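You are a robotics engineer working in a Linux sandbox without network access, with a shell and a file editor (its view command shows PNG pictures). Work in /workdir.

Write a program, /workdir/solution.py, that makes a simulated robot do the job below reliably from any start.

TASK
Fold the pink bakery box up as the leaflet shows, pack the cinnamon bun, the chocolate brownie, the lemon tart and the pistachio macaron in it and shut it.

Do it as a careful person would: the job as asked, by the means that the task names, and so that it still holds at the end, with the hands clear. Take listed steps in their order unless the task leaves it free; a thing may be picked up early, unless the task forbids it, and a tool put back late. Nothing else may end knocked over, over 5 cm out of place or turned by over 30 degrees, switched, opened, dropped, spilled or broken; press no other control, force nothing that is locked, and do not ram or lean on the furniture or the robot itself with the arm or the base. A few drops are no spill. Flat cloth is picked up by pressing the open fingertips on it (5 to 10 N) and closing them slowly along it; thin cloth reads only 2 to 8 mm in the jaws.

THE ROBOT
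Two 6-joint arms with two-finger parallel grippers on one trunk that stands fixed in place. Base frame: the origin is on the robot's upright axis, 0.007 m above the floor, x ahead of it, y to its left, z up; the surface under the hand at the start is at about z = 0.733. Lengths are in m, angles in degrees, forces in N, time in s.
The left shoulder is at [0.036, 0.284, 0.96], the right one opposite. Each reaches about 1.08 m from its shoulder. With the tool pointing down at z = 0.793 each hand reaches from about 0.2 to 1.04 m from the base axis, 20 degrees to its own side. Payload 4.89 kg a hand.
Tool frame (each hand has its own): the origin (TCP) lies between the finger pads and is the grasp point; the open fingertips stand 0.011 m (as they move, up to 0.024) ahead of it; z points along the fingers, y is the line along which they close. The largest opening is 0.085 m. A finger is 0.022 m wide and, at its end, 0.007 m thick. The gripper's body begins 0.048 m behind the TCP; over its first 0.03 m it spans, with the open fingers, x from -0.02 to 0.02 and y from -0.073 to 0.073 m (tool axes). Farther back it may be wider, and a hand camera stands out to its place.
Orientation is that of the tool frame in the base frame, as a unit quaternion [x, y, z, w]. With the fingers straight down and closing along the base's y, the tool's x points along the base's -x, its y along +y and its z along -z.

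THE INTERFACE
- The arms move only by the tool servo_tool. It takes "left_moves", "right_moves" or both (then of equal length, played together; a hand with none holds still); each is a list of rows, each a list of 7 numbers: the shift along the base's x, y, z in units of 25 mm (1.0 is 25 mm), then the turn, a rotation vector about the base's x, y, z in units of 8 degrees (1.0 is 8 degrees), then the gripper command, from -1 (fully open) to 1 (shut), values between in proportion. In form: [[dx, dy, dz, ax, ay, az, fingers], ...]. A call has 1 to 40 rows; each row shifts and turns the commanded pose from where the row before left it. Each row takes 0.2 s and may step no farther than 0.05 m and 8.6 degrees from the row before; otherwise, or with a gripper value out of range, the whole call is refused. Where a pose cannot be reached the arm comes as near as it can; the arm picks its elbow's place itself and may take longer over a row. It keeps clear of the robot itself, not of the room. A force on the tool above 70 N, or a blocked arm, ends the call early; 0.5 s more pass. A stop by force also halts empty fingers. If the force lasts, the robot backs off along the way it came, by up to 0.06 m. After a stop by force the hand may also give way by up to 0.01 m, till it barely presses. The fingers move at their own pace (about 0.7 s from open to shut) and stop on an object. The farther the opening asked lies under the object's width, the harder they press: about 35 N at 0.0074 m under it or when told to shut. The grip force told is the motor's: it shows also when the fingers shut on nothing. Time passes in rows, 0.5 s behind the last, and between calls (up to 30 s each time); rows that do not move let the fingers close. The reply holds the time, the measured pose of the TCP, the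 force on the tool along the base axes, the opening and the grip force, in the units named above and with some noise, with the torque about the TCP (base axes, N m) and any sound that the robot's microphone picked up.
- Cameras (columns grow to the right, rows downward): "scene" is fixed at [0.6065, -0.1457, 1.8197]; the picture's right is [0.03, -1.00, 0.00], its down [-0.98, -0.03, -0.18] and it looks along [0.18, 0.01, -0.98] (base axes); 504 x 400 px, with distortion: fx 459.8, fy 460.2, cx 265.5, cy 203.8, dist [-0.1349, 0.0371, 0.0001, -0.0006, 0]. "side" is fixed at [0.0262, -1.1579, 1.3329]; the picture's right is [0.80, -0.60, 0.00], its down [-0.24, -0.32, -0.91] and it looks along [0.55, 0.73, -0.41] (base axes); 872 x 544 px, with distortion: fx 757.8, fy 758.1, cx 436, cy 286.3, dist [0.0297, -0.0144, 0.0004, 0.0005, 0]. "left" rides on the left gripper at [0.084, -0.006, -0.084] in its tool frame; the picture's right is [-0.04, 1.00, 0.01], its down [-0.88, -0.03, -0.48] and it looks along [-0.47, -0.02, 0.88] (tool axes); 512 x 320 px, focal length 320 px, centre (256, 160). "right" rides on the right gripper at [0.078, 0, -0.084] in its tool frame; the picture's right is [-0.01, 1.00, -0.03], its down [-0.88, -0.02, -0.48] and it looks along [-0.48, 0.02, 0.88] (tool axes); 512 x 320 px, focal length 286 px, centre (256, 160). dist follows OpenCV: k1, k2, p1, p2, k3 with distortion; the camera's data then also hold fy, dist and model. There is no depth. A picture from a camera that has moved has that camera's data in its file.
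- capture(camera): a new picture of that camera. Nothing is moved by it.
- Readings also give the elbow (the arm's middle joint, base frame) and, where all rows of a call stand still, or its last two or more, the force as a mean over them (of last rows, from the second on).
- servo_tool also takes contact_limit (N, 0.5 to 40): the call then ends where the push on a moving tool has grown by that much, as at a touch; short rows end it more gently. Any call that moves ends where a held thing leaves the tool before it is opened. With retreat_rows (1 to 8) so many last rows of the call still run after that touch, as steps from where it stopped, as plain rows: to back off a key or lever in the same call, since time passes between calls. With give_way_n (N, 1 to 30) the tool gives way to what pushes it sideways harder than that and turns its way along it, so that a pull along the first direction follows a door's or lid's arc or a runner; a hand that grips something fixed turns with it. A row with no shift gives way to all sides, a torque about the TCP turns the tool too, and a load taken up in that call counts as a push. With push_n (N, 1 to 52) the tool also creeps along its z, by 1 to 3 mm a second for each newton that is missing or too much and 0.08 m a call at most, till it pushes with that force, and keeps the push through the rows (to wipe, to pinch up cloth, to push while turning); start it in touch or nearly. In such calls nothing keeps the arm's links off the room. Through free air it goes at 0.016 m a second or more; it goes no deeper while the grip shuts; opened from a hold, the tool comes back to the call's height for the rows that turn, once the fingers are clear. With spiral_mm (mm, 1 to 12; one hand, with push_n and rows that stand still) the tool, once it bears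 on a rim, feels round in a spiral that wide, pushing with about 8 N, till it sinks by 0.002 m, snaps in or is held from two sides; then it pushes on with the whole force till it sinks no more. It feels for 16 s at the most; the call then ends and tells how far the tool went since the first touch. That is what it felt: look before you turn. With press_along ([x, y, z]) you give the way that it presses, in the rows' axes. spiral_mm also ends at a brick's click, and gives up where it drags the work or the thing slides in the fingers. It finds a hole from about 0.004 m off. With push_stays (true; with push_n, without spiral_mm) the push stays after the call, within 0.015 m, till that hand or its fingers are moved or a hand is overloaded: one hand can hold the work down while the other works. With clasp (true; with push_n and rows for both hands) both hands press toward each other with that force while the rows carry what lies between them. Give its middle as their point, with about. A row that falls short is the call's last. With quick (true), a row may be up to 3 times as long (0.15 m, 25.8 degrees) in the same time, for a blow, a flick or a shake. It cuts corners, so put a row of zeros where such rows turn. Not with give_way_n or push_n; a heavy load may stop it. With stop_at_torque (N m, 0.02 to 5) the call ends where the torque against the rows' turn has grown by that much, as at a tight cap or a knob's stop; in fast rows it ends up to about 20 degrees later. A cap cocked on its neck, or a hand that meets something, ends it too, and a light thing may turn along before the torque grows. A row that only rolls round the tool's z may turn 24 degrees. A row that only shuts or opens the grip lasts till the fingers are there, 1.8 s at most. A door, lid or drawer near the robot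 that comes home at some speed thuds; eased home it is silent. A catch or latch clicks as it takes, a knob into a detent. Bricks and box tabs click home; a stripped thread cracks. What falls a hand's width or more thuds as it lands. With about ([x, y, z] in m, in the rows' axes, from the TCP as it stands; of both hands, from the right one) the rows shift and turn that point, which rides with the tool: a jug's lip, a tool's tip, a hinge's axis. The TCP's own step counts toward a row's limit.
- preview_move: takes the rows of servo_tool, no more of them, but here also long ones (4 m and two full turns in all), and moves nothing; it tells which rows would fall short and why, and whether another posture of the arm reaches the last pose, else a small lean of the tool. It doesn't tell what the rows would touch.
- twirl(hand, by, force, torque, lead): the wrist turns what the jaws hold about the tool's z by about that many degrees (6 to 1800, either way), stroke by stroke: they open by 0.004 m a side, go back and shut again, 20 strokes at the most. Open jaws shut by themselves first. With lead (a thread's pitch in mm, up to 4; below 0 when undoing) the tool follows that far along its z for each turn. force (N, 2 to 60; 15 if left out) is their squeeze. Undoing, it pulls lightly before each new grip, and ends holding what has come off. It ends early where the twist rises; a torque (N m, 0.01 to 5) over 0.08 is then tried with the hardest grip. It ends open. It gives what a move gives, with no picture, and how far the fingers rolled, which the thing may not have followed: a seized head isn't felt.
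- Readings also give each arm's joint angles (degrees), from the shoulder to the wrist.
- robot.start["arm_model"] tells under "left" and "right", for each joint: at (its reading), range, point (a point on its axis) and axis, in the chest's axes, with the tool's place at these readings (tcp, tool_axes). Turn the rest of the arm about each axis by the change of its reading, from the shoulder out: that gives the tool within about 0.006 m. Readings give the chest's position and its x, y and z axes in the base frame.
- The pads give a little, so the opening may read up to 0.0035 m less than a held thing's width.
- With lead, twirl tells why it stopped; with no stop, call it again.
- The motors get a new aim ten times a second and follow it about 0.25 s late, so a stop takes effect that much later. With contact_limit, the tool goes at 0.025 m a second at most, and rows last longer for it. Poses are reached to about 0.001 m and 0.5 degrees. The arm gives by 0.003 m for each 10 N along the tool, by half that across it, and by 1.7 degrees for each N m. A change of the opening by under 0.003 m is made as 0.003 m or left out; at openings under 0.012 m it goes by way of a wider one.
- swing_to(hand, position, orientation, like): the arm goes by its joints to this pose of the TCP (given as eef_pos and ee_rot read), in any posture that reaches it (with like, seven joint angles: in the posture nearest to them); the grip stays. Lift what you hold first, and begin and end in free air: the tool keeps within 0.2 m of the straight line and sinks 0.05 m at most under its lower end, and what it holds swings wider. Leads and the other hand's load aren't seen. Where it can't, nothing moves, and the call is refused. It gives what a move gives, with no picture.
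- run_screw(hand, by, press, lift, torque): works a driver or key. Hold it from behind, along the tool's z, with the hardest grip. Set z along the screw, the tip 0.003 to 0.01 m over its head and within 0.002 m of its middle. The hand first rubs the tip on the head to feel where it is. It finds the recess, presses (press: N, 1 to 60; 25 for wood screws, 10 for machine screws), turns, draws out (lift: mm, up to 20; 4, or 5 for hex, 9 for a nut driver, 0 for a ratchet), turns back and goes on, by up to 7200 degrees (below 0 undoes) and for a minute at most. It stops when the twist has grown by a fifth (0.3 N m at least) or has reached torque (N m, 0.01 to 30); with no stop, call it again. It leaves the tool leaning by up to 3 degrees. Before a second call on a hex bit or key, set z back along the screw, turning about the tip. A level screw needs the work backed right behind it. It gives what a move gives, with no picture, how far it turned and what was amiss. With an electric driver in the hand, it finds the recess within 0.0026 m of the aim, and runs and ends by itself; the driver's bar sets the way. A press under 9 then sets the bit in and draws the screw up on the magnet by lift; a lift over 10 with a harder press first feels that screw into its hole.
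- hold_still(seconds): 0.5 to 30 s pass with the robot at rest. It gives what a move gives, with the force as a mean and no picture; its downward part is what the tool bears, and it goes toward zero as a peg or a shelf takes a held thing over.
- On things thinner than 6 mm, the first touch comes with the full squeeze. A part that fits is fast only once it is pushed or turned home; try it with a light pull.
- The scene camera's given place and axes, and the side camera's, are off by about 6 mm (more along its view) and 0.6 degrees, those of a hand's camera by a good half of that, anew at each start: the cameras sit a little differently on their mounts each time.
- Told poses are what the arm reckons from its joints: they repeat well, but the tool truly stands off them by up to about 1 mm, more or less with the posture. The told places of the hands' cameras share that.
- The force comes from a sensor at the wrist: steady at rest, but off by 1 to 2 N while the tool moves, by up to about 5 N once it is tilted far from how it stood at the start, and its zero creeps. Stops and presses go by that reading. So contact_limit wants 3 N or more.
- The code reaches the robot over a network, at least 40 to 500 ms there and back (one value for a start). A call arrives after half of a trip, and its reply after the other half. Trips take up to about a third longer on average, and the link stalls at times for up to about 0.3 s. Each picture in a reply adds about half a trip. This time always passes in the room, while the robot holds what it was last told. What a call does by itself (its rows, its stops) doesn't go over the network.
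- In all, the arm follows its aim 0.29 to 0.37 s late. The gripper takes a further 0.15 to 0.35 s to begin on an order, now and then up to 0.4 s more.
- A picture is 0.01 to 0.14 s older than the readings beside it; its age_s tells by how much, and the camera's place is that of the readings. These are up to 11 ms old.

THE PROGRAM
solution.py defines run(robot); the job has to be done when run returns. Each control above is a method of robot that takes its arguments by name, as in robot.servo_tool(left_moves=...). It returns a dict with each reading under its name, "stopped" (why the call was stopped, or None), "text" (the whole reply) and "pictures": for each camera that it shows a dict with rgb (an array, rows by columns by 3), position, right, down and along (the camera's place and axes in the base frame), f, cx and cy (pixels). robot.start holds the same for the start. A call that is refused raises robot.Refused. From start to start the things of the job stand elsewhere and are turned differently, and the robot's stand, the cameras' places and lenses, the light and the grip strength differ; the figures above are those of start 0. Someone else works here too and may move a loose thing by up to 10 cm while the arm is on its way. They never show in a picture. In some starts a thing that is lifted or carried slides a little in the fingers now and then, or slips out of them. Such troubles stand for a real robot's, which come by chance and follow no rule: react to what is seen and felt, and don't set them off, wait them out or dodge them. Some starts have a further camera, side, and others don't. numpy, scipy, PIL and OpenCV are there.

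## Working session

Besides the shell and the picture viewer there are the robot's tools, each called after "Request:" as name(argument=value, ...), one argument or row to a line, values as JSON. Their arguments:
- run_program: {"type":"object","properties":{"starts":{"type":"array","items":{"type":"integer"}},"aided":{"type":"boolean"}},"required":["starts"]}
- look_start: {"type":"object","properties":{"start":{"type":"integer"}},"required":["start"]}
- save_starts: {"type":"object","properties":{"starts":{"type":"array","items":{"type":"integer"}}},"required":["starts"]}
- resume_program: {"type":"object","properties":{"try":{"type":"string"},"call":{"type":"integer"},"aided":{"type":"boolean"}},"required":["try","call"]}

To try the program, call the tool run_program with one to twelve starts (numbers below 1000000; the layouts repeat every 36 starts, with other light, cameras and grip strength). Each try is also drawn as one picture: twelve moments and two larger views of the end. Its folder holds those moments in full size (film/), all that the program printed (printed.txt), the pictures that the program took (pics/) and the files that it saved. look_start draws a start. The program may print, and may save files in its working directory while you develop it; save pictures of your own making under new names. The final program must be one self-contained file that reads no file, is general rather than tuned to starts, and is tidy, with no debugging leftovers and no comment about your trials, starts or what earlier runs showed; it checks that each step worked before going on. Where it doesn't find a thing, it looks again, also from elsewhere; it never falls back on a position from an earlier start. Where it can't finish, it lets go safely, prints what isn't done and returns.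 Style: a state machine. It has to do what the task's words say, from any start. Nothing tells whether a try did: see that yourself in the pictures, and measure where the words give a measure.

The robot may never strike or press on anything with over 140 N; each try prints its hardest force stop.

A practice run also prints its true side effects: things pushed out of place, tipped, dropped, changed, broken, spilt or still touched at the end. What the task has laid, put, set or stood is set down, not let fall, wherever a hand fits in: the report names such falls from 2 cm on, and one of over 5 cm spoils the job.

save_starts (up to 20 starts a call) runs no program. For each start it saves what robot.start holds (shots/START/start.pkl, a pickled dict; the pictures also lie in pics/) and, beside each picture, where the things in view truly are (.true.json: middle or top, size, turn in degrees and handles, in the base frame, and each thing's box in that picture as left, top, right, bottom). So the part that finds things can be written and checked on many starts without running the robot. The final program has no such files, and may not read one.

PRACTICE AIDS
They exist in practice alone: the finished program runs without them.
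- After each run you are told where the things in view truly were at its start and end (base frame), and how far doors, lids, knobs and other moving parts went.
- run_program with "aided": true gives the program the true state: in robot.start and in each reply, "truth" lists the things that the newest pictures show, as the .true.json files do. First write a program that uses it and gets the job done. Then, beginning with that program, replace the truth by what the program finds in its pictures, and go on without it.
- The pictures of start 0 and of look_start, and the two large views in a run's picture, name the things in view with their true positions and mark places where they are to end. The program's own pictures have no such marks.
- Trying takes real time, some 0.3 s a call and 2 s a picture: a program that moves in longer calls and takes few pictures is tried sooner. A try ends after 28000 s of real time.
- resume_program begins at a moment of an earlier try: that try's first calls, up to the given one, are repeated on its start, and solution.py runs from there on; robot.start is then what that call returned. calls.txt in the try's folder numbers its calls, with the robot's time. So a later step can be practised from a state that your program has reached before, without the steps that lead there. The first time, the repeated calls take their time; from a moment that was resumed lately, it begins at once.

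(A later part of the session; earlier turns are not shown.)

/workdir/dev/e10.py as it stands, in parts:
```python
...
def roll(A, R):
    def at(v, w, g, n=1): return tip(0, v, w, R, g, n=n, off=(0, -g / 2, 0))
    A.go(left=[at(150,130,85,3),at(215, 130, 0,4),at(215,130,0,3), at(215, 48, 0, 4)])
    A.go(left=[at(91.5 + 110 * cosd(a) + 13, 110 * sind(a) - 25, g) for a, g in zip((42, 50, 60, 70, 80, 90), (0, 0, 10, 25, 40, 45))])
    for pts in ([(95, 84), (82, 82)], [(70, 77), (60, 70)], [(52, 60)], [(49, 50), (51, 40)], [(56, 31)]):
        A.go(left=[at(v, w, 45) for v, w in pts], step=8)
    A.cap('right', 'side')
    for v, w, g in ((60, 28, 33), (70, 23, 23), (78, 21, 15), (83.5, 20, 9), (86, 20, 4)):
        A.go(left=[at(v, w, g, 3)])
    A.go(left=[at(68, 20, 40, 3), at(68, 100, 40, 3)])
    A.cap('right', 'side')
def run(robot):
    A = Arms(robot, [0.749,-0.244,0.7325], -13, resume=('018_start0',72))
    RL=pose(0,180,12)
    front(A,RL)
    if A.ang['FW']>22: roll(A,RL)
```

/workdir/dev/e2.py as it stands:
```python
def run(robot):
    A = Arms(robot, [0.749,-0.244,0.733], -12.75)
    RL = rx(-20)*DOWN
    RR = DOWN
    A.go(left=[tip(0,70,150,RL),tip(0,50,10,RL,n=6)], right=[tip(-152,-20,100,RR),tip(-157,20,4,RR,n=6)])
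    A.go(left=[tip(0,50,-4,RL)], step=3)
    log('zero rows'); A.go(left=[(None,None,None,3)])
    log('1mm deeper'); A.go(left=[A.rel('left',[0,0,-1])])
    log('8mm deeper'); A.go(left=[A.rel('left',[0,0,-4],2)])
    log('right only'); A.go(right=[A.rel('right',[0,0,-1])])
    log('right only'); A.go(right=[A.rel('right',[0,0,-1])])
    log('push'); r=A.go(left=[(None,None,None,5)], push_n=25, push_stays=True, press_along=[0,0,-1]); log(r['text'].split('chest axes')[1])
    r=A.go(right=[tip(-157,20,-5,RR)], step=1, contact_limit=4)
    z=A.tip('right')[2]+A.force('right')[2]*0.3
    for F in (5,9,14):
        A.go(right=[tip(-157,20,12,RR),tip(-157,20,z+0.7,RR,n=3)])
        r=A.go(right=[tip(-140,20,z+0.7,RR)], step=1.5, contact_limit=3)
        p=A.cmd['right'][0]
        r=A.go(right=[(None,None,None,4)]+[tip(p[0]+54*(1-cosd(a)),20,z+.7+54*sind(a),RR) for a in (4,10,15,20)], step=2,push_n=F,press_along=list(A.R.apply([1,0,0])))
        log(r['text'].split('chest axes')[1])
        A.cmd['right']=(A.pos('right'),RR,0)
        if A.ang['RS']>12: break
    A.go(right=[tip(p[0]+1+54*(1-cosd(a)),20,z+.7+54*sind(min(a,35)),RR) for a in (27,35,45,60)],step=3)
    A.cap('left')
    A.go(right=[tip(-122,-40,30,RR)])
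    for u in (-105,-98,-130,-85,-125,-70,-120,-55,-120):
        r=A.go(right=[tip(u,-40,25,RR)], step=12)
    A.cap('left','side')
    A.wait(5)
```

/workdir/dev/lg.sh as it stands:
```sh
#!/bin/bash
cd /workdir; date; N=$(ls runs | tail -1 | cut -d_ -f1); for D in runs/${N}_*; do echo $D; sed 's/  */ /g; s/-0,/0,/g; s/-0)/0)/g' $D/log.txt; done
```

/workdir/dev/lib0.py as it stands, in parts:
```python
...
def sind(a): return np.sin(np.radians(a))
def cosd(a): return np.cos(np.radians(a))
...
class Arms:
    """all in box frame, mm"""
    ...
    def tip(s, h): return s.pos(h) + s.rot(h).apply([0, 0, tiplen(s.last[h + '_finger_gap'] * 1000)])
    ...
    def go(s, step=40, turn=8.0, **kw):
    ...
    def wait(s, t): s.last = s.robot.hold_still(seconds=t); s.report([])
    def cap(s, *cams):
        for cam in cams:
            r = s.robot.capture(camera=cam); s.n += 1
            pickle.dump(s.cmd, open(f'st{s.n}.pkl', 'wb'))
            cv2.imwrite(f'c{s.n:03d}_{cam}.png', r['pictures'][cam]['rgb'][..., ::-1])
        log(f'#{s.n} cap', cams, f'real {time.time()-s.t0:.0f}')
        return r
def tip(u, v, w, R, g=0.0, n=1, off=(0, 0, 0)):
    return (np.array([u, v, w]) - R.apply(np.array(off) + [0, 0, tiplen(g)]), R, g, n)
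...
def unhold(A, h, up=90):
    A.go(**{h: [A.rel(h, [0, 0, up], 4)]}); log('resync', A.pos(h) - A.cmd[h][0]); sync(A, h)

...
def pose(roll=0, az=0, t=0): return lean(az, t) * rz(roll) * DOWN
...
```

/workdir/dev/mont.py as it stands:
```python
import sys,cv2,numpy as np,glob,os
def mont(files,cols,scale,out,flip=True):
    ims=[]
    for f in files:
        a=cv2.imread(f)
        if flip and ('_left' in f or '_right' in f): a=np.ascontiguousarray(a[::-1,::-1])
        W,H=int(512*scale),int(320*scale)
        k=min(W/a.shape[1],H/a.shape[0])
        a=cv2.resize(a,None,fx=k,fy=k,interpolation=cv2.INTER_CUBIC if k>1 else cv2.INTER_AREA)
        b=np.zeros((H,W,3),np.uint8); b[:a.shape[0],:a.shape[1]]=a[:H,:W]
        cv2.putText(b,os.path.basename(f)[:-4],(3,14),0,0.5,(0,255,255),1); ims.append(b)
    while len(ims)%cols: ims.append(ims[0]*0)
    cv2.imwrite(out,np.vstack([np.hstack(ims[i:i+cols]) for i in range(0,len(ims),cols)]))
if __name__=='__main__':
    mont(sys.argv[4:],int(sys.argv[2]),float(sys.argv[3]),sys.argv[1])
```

View /workdir/v/a.png

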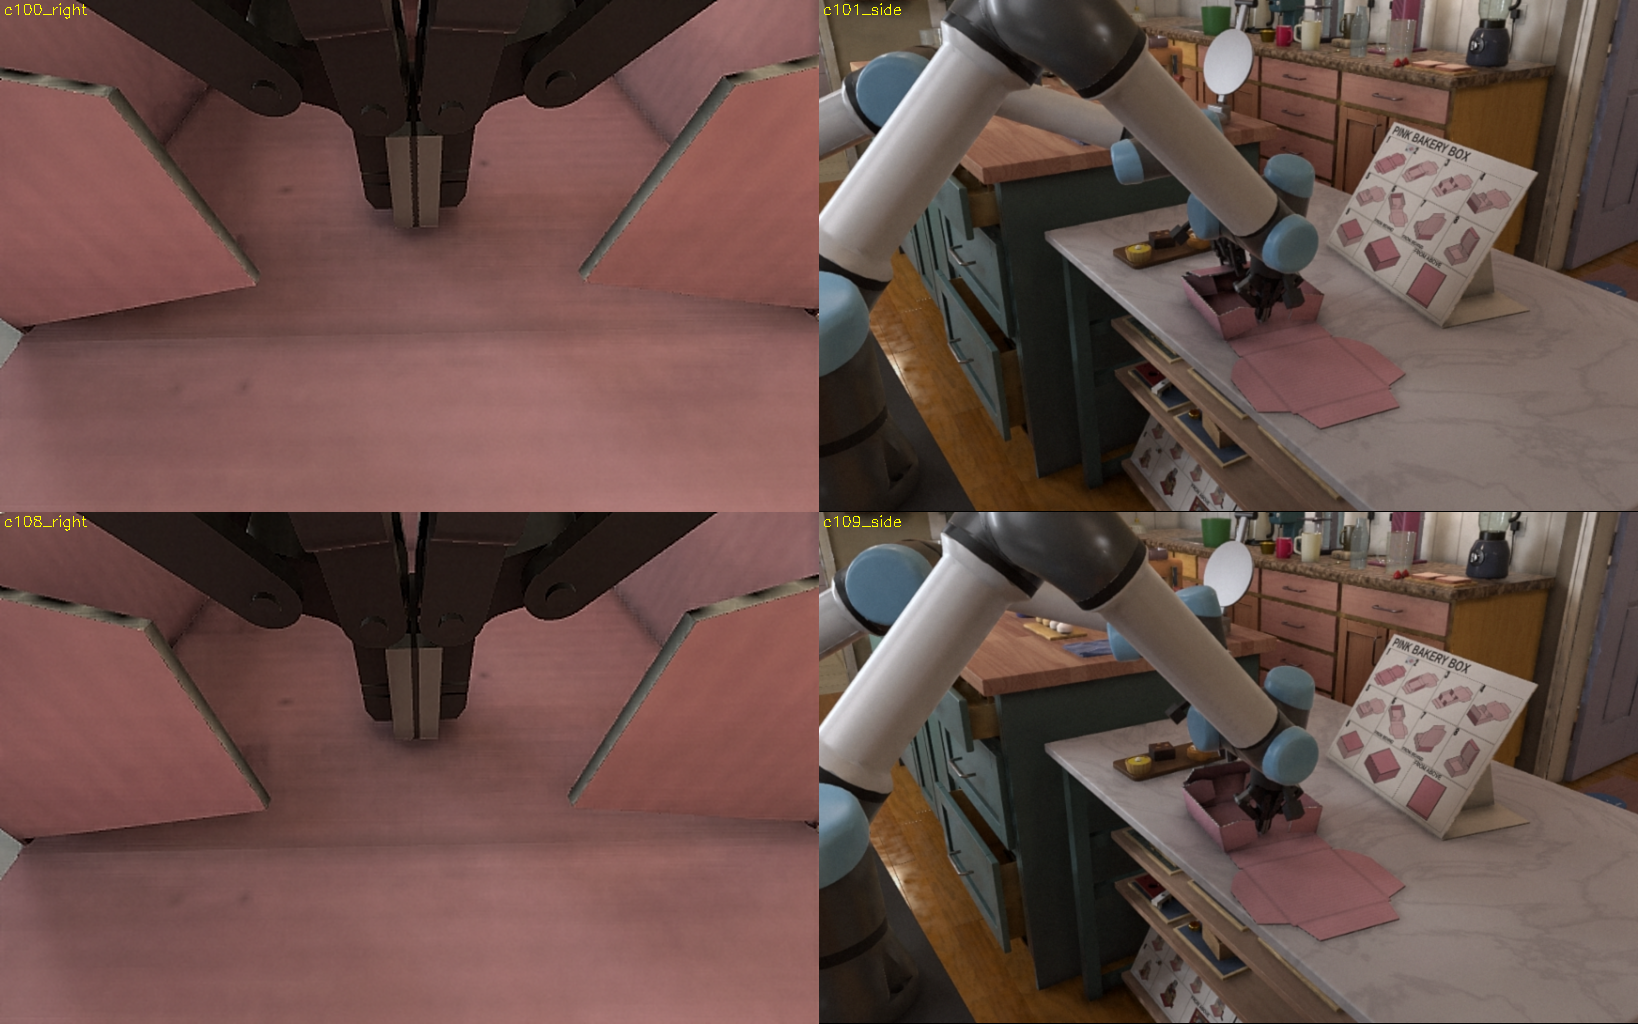

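```bash
cd /workdir/dev; sed -n '70,75p;90,94p' ../runs/019_start0/calls.txt; head -3 ../runs/019_start0/calls.txt; python3 - <<'E'
s=open('e10.py').read()
a=s.index("def run(")
s=s[:a]+'''def earhold(A):
    R=pose(90,-90,12)
    def at(th,n=1,dw=0):
        u=86.5+44*cosd(th)-57*sind(th); w=1.5+44*sind(th)+57*cosd(th)
        return tip(1,-93,w+dw,R,min(85,2*(u-3.5)),n=n)
    A.go(right=[at(66,4,40),at(66,4,4)])
    A.go(right=[at(72,2)]); A.cap('right')
    A.go(right=[at(76,2),at(80,2)])
    A.go(right=[at(84,2),at(88,2)])
    A.go(right=[at(91,2)])
    A.go(right=[at(91,5)],push_n=25,push_stays=True,press_along=[0,0,-1]); A.cap('right')
def run(robot):
    A = Arms(robot, [0.749,-0.244,0.7325], -13, resume=('019_start0',92))
    RL=pose(0,180,12)
    unhold(A,'right',110)
    earhold(A)
    if A.ang['LS']>85: roll(A,RL)
'''
s=s.replace("    A.cap('right', 'side')\n    for v","    A.cap('left')\n    for v").replace("A.cap('right', 'side')","A.cap('left')")
open('e11.py','w').write(s)
E
cat lib0.py e11.py > ../solution.py
```

```text
70 150.2 s servo_tool
71 150.3 s capture
72 150.5 s capture
73 152.5 s servo_tool
74 154.8 s servo_tool
75 156.1 s servo_tool
90 180.9 s servo_tool
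91 184.8 s servo_tool
92 186.8 s servo_tool
93 190.5 s servo_tool
94 192.4 s servo_tool
1 3.3 s servo_tool
2 5.7 s servo_tool
3 8.0 s servo_tool
```

Request:
resume_program(
  try="019_start0",
  call=92,
  aided=true,
)

```text
start 0: the program ran to its end; ended at 269 s after 24 calls; force stops 0; side effects: bakebox inner is still touched; bakebox right back ear is still touched; bakebox left back ear is still touched; picture: runs/020_start0/film.png
truly, at the start (base frame, m): pink bakery box middle [0.749, -0.244, 0.734], turned 167.0 degrees; cinnamon bun middle [0.841, 0.051, 0.758], turned -176.0 degrees; pink bakery box inside top [0.748, -0.246, 0.736], turned 167.0 degrees; chocolate brownie middle [0.775, 0.102, 0.756], turned -14.0 degrees; lemon tart middle [0.697, 0.066, 0.755], turned -113.0 degrees; pistachio macaron middle [0.918, 0.107, 0.757], turned 52.0 degrees; pink bakery box right side middle [0.638, -0.219, 0.734], turned to 0.0 degrees (shut 90.0, open 0.0); pink bakery box right back ear middle [0.613, -0.334, 0.734], turned to 0.0 degrees (shut 90.0, open 0.0); pink bakery box back wall middle [0.723, -0.359, 0.734], turned to -0.0 degrees (shut 90.0, open 0.0); pink bakery box right front ear middle [0.664, -0.105, 0.734], turned to -0.0 degrees (shut 90.0, open 0.0); pink bakery box right lid wing middle [0.597, -0.451, 0.734], turned to 0.0 degrees (shut 90.0, open 0.0); pink bakery box lid middle [0.698, -0.47, 0.734], turned to 0.0 degrees (shut 90.0, open 0.0); pink bakery box front wall middle [0.775, -0.129, 0.734], turned to -0.0 degrees (shut 90.0, open 0.0); pink bakery box left side middle [0.859, -0.269, 0.734], turned to 0.0 degrees (shut 90.0, open 0.0); pink bakery box left back ear middle [0.833, -0.384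, 0.734], turned to 0.0 degrees (shut 90.0, open 0.0); pink bakery box wall top middle [0.781, -0.1, 0.734], turned to -0.0 degrees (shut 90.0, open 0.0)
truly, at the end (base frame, m): pink bakery box middle [0.75, -0.245, 0.734], turned 167.0 degrees; cinnamon bun middle [0.841, 0.051, 0.758], turned -176.0 degrees; pink bakery box inside top [0.75, -0.247, 0.736], turned 167.0 degrees; chocolate brownie middle [0.775, 0.102, 0.756], turned -14.0 degrees; lemon tart middle [0.697, 0.066, 0.755], turned -113.0 degrees; pistachio macaron middle [0.918, 0.107, 0.757], turned 52.0 degrees; pink bakery box wall top middle [0.77, -0.156, 0.788], turned to 81.1 degrees (shut 90.0, open 0.0); pink bakery box inner wall middle [0.763, -0.184, 0.788], turned to 13.3 degrees (shut 90.0, open 0.0); pink bakery box front wall middle [0.77, -0.154, 0.761], turned to 86.2 degrees (shut 90.0, open 0.0); pink bakery box back wall middle [0.724, -0.36, 0.734], turned to 0.0 degrees (shut 90.0, open 0.0); pink bakery box right back ear middle [0.675, -0.321, 0.76], turned to 85.9 degrees (shut 90.0, open 0.0); pink bakery box left back ear middle [0.785, -0.346, 0.76], turned to 84.9 degrees (shut 90.0, open 0.0); pink bakery box right front ear middle [0.714, -0.147, 0.76], turned to 90.0 degrees (shut 90.0, open 0.0); pink bakery box left front ear middle [0.824, -0.171, 0.76], turned to 90.0 degrees (shut 90.0, open 0.0); pink bakery box right side middle [0.666, -0.226, 0.761], turned to 92.0 degrees (shut 90.0, open 0.0); pink bakery box left side middle [0.834, -0.264, 0.761], turned to 92.0 degrees (shut 90.0, open 0.0)
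truly, parts that move: pink bakery box right side turns from 90 (shut) to 0 (open) degrees: 0 at the start, 0 to 92 on the way, 92 at the end; pink bakery box right back ear turns from 90 (shut) to 0 (open) degrees: 0 at the start, 0 to 86.2 on the way, 85.9 at the end; pink bakery box back wall turns from 90 (shut) to 0 (open) degrees: -0 at the start, -0 to 0.8 on the way, 0 at the end; pink bakery box right front ear turns from 90 (shut) to 0 (open) degrees: -0 at the start, -0 to 90.1 on the way, 90 at the end; pink bakery box right lid wing turns from 90 (shut) to 0 (open) degrees: 0 at the start, 0 to 0 on the way, 0 at the end; pink bakery box lid turns from 90 (shut) to 0 (open) degrees: 0 at the start, 0 to 0 on the way, -0 at the end; pink bakery box front wall turns from 90 (shut) to 0 (open) degrees: -0 at the start, -0 to 90.5 on the way, 86.2 at the end; pink bakery box left side turns from 90 (shut) to 0 (open) degrees: 0 at the start, 0 to 92 on the way, 92 at the end
```

```bash
cd /workdir; dev/lg.sh; python3 dev/mont.py v/a.png 2 1.3 runs/020*/c*.png
```

```text
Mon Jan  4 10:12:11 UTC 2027
runs/020_start0
#93 189s R(-1,-48,101) F(1,0,-1) g0/28 [1,-1,2 1 0] FW34 IW1 LBE85 LFE85 LS72 RBE86 RFE86 RS73 WT5
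resync [ 0.6 0.2 -10.4]
#94 192s R(1,-93,69) F(1,0,0) g85/0 
#95 193s R(1,-93,61) F(1,0,0) g85/0 
#96 cap ('right',) real 5
#97 200s R(1,-93,55) F(1,0,1) g68/0 LS78 RS79
#98 212s R(1,-93,48) F(0,0,4) g53/0 LS79 RS86
#99 213s R(0,-93,45) F(1,0,3) g49/0 [0,-1,2 1 0] RS88
#100 216s R(1,-94,32) F(0,-1,8) g54/0 [1,-1,2 1 0] LFE88 LS92 RFE88 RS92
#101 cap ('right',) real 37
#102 220s L(0,215,47) F(0,-1,1) g0/26 [1,0,2 1 0] 
#103 222s L(0,127,84) F(0,1,1) g45/0 FW86 IW5 LFE90 RFE90 WT10
#104 224s L(0,105,82) F(1,3,2) g46/0 [1,0,4 1 1] FW90 IW11 WT18
#105 226s L(1,84,71) F(0,4,3) g47/0 [1,-1,2 1 1] WT40
#106 227s L(0,76,61) F(1,3,4) g48/0 [1,-1,2 1 0] WT53
#107 229s L(2,73,47) F(0,2,11) g49/6 IW14 WT70
#108 230s L(1,77,37) F(0,1,3) g49/3 STOP e commanded pose is now the measured one FW88 IW13 WT79
#109 cap ('left',) real 61
#110 232s L(1,81,36) F(-4,8,14) g39/10 FW89 WT74
#111 234s L(2,83,35) F(-3,4,20) g33/14 IW15
#112 235s L(2,84,34) F(-1,-3,19) g34/14 WT77
#113 251s L(2,86,33) F(-2,-4,18) g34/14 [1,-1,2 0 0] FW86 WT80
#114 266s L(2,87,33) F(-2,-3,18) g34/14 
#115 268s L(2,87,33) F(1,0,2) g34/14 STOP e commanded pose is now the measured one IW14
#116 cap ('left',) real 128
```

View /workdir/v/a.png

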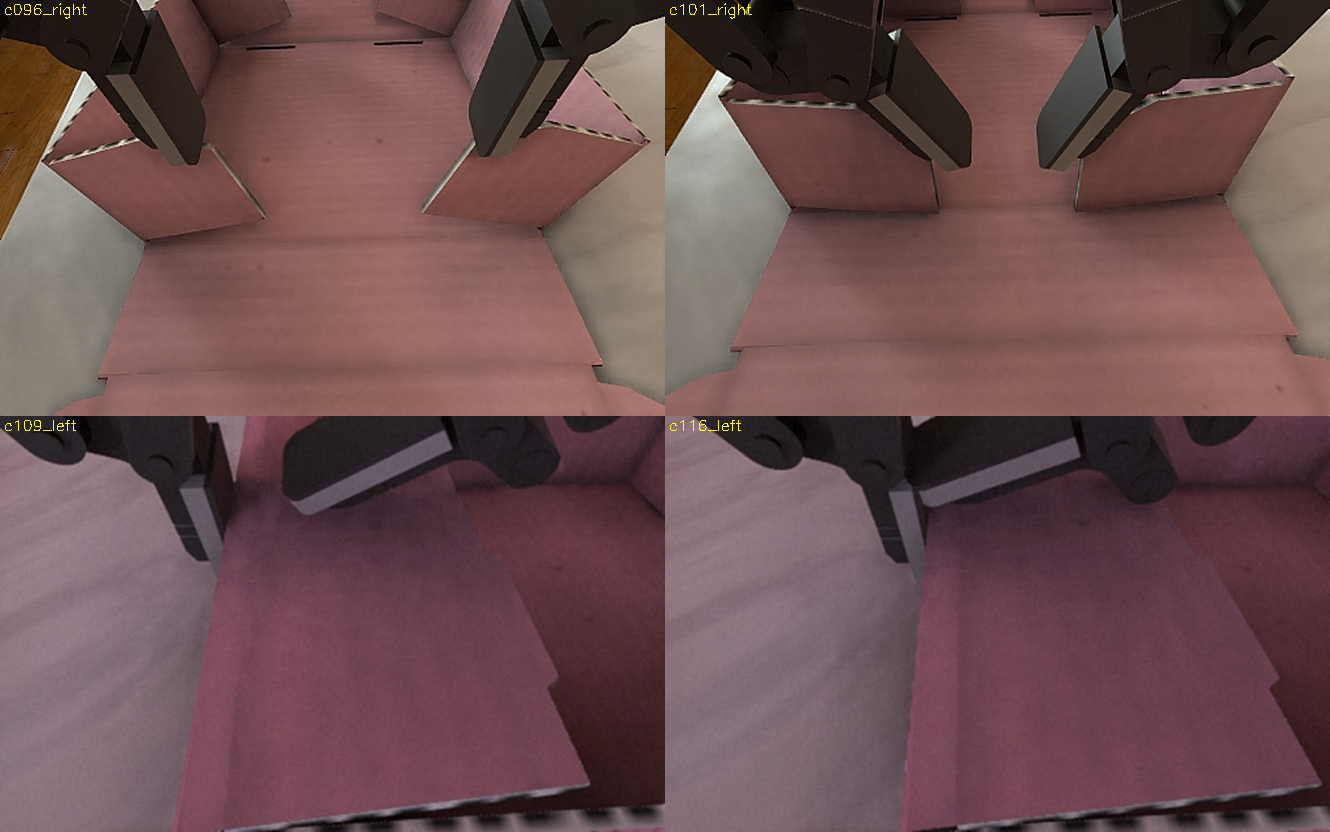

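```bash
cd /workdir/dev; cat > e12.py <<'E'
def earhold(A):
    R=pose(90,-90,10)
    at=lambda w,g,n=1: tip(1,-83,w,R,g,n=n)
    A.go(right=[at(100,0,3),at(27,0,4),at(27,50,4)]); A.cap('right')
    A.go(right=[at(17,46,2)])
    A.go(right=[at(12,38,2)])
    A.go(right=[at(7,31,2)])
    A.go(right=[at(3,31,2),at(3,31,5)],push_n=35,push_stays=True,press_along=[0,0,-1]); A.cap('right')
def roll(A, R):
    at=lambda v,w,n=1: tip(0,v,w,R,0,n=n)
    A.go(left=[tip(0,165,130,R,85,n=3),at(222,130,4),at(222,130,3),at(222,48,4)])
    A.go(left=[at(91.5+110*cosd(a)+15,110*sind(a)-u) for a,u in zip((40,50,60,70,80,90),(22,20,18,16,14,11))])
    for pts in ([(94,96),(82,90),(72,83)],[(60,70),(52,57)],[(50,44)],[(54,33)],[(58,28)]):
        A.go(left=[at(v,w) for v,w in pts], step=8)
    A.cap('left'); A.wait(8)
    A.go(left=[at(50,44),at(52,60),at(70,90),at(90,125)],step=12)
    B=lambda v,w,g=85,n=1: tip(0,v,w,R,g,n=n,off=(0,g/2,0))
    A.go(left=[B(145,115,85,4),B(145,115,85,2),B(145,30,85,4)])
    A.go(left=[B(93+53*cosd(a),53*sind(a)-9) for a in (45,55,65,75,85,90)]); A.cap('left')
    A.go(left=[B(93,44,52,5)])
    A.go(left=[B(93,32,52,3)])
    A.go(left=[B(93,20,48,3)]); A.cap('left')
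    A.go(left=[B(93,14,36,3)])
    A.go(left=[B(93,14,20,3)])
    A.go(left=[B(91,14,6,3),B(91,14,6,3)])
    A.go(left=[B(108,14,40,3),B(108,14,40,2)])
    A.go(left=[B(108,100,40,3)]); A.cap('left')
def run(robot):
    A = Arms(robot, [0.749,-0.244,0.7325], -13, resume=('019_start0',92))
    RL=pose(0,180,12)
    unhold(A,'right',110)
    earhold(A)
    if A.ang['LS']>83: roll(A,RL)
E
cat lib0.py e12.py > ../solution.py
```

```text
(no output)
```

Request:
resume_program(
  try="019_start0",
  call=92,
  aided=true,
)

```text
start 0: the program ran to its end; ended at 201 s after 8 calls; force stops 0; side effects: bakebox right back ear is still touched; bakebox left back ear is still touched; picture: runs/021_start0/film.png
truly, at the start (base frame, m): pink bakery box middle [0.749, -0.244, 0.734], turned 167.0 degrees; cinnamon bun middle [0.841, 0.051, 0.758], turned -176.0 degrees; pink bakery box inside top [0.748, -0.246, 0.736], turned 167.0 degrees; chocolate brownie middle [0.775, 0.102, 0.756], turned -14.0 degrees; lemon tart middle [0.697, 0.066, 0.755], turned -113.0 degrees; pistachio macaron middle [0.918, 0.107, 0.757], turned 52.0 degrees; pink bakery box right side middle [0.638, -0.219, 0.734], turned to 0.0 degrees (shut 90.0, open 0.0); pink bakery box right back ear middle [0.613, -0.334, 0.734], turned to 0.0 degrees (shut 90.0, open 0.0); pink bakery box back wall middle [0.723, -0.359, 0.734], turned to -0.0 degrees (shut 90.0, open 0.0); pink bakery box right front ear middle [0.664, -0.105, 0.734], turned to -0.0 degrees (shut 90.0, open 0.0); pink bakery box right lid wing middle [0.597, -0.451, 0.734], turned to 0.0 degrees (shut 90.0, open 0.0); pink bakery box lid middle [0.698, -0.47, 0.734], turned to 0.0 degrees (shut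 90.0, open 0.0); pink bakery box front wall middle [0.775, -0.129, 0.734], turned to -0.0 degrees (shut 90.0, open 0.0); pink bakery box left side middle [0.859, -0.269, 0.734], turned to 0.0 degrees (shut 90.0, open 0.0); pink bakery box left back ear middle [0.833, -0.384, 0.734], turned to 0.0 degrees (shut 90.0, open 0.0); pink bakery box wall top middle [0.781, -0.1, 0.734], turned to -0.0 degrees (shut 90.0, open 0.0)
truly, at the end (base frame, m): pink bakery box middle [0.753, -0.245, 0.735], turned 167.0 degrees; cinnamon bun middle [0.841, 0.051, 0.758], turned -176.0 degrees; pink bakery box inside top [0.753, -0.246, 0.737], turned 167.0 degrees; chocolate brownie middle [0.775, 0.102, 0.756], turned -14.0 degrees; lemon tart middle [0.697, 0.066, 0.755], turned -113.0 degrees; pistachio macaron middle [0.918, 0.107, 0.757], turned 52.0 degrees; pink bakery box inner wall middle [0.788, -0.088, 0.788], turned to 1.4 degrees (shut 90.0, open 0.0); pink bakery box wall top middle [0.783, -0.11, 0.769], turned to 5.1 degrees (shut 90.0, open 0.0); pink bakery box back wall middle [0.727, -0.36, 0.734], turned to 0.8 degrees (shut 90.0, open 0.0); pink bakery box right back ear middle [0.674, -0.325, 0.763], turned to 75.5 degrees (shut 90.0, open 0.0); pink bakery box left back ear middle [0.795, -0.35, 0.766], turned to 80.5 degrees (shut 90.0, open 0.0); pink bakery box front wall middle [0.778, -0.134, 0.752], turned to 33.5 degrees (shut 90.0, open 0.0); pink bakery box right front ear middle [0.715, -0.144, 0.765], turned to 86.5 degrees (shut 90.0, open 0.0); pink bakery box left front ear middle [0.834, -0.17, 0.768], turned to 85.2 degrees (shut 90.0, open 0.0); pink bakery box right side middle [0.667, -0.226, 0.762], turned to 85.7 degrees (shut 90.0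, open 0.0); pink bakery box left side middle [0.843, -0.265, 0.762], turned to 78.8 degrees (shut 90.0, open 0.0)
truly, parts that move: pink bakery box right side turns from 90 (shut) to 0 (open) degrees: 0 at the start, 0 to 85.7 on the way, 85.7 at the end; pink bakery box right back ear turns from 90 (shut) to 0 (open) degrees: 0 at the start, 0 to 86.2 on the way, 75.5 at the end; pink bakery box back wall turns from 90 (shut) to 0 (open) degrees: -0 at the start, -0 to 0.8 on the way, 0.8 at the end; pink bakery box right front ear turns from 90 (shut) to 0 (open) degrees: -0 at the start, -0 to 86.5 on the way, 86.5 at the end; pink bakery box right lid wing turns from 90 (shut) to 0 (open) degrees: 0 at the start, 0 to 0 on the way, 0 at the end; pink bakery box lid turns from 90 (shut) to 0 (open) degrees: 0 at the start, 0 to 0 on the way, 0 at the end; pink bakery box front wall turns from 90 (shut) to 0 (open) degrees: -0 at the start, -0 to 33.8 on the way, 33.5 at the end; pink bakery box left side turns from 90 (shut) to 0 (open) degrees: 0 at the start, 0 to 78.8 on the way, 78.8 at the end
```

```bash
cd /workdir; dev/lg.sh; python3 dev/mont.py v/a.png 3 1.1 runs/021*/c*.png
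```

```text
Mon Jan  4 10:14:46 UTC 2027
runs/021_start0
#93 189s R(-1,-48,101) F(1,0,-1) g0/28 [1,-1,2 1 0] FW34 IW1 LBE85 LFE85 LS72 RBE86 RFE86 RS73 WT5
resync [ 0.6 0.2 -10.4]
#94 193s R(1,-83,28) F(1,0,0) g50/0 [0,-1,2 0 0] LBE84 RBE84
#95 cap ('right',) real 7
#96 195s R(0,-83,18) F(0,0,2) g46/0 [2,-1,2 0 0] LBE82 LS75 RBE78 RS74
#97 197s R(1,-83,15) F(-1,-1,6) g38/0 [4,0,2 0 0] RBE77 RS77
#98 199s R(1,-84,11) F(-2,-2,10) g29/0 LBE81 LS78 RBE76 RS83
#99 201s R(3,-85,10) F(-7,-5,36) g26/0 [4,0,2 0 1] RS86
#100 cap ('right',) real 18
```

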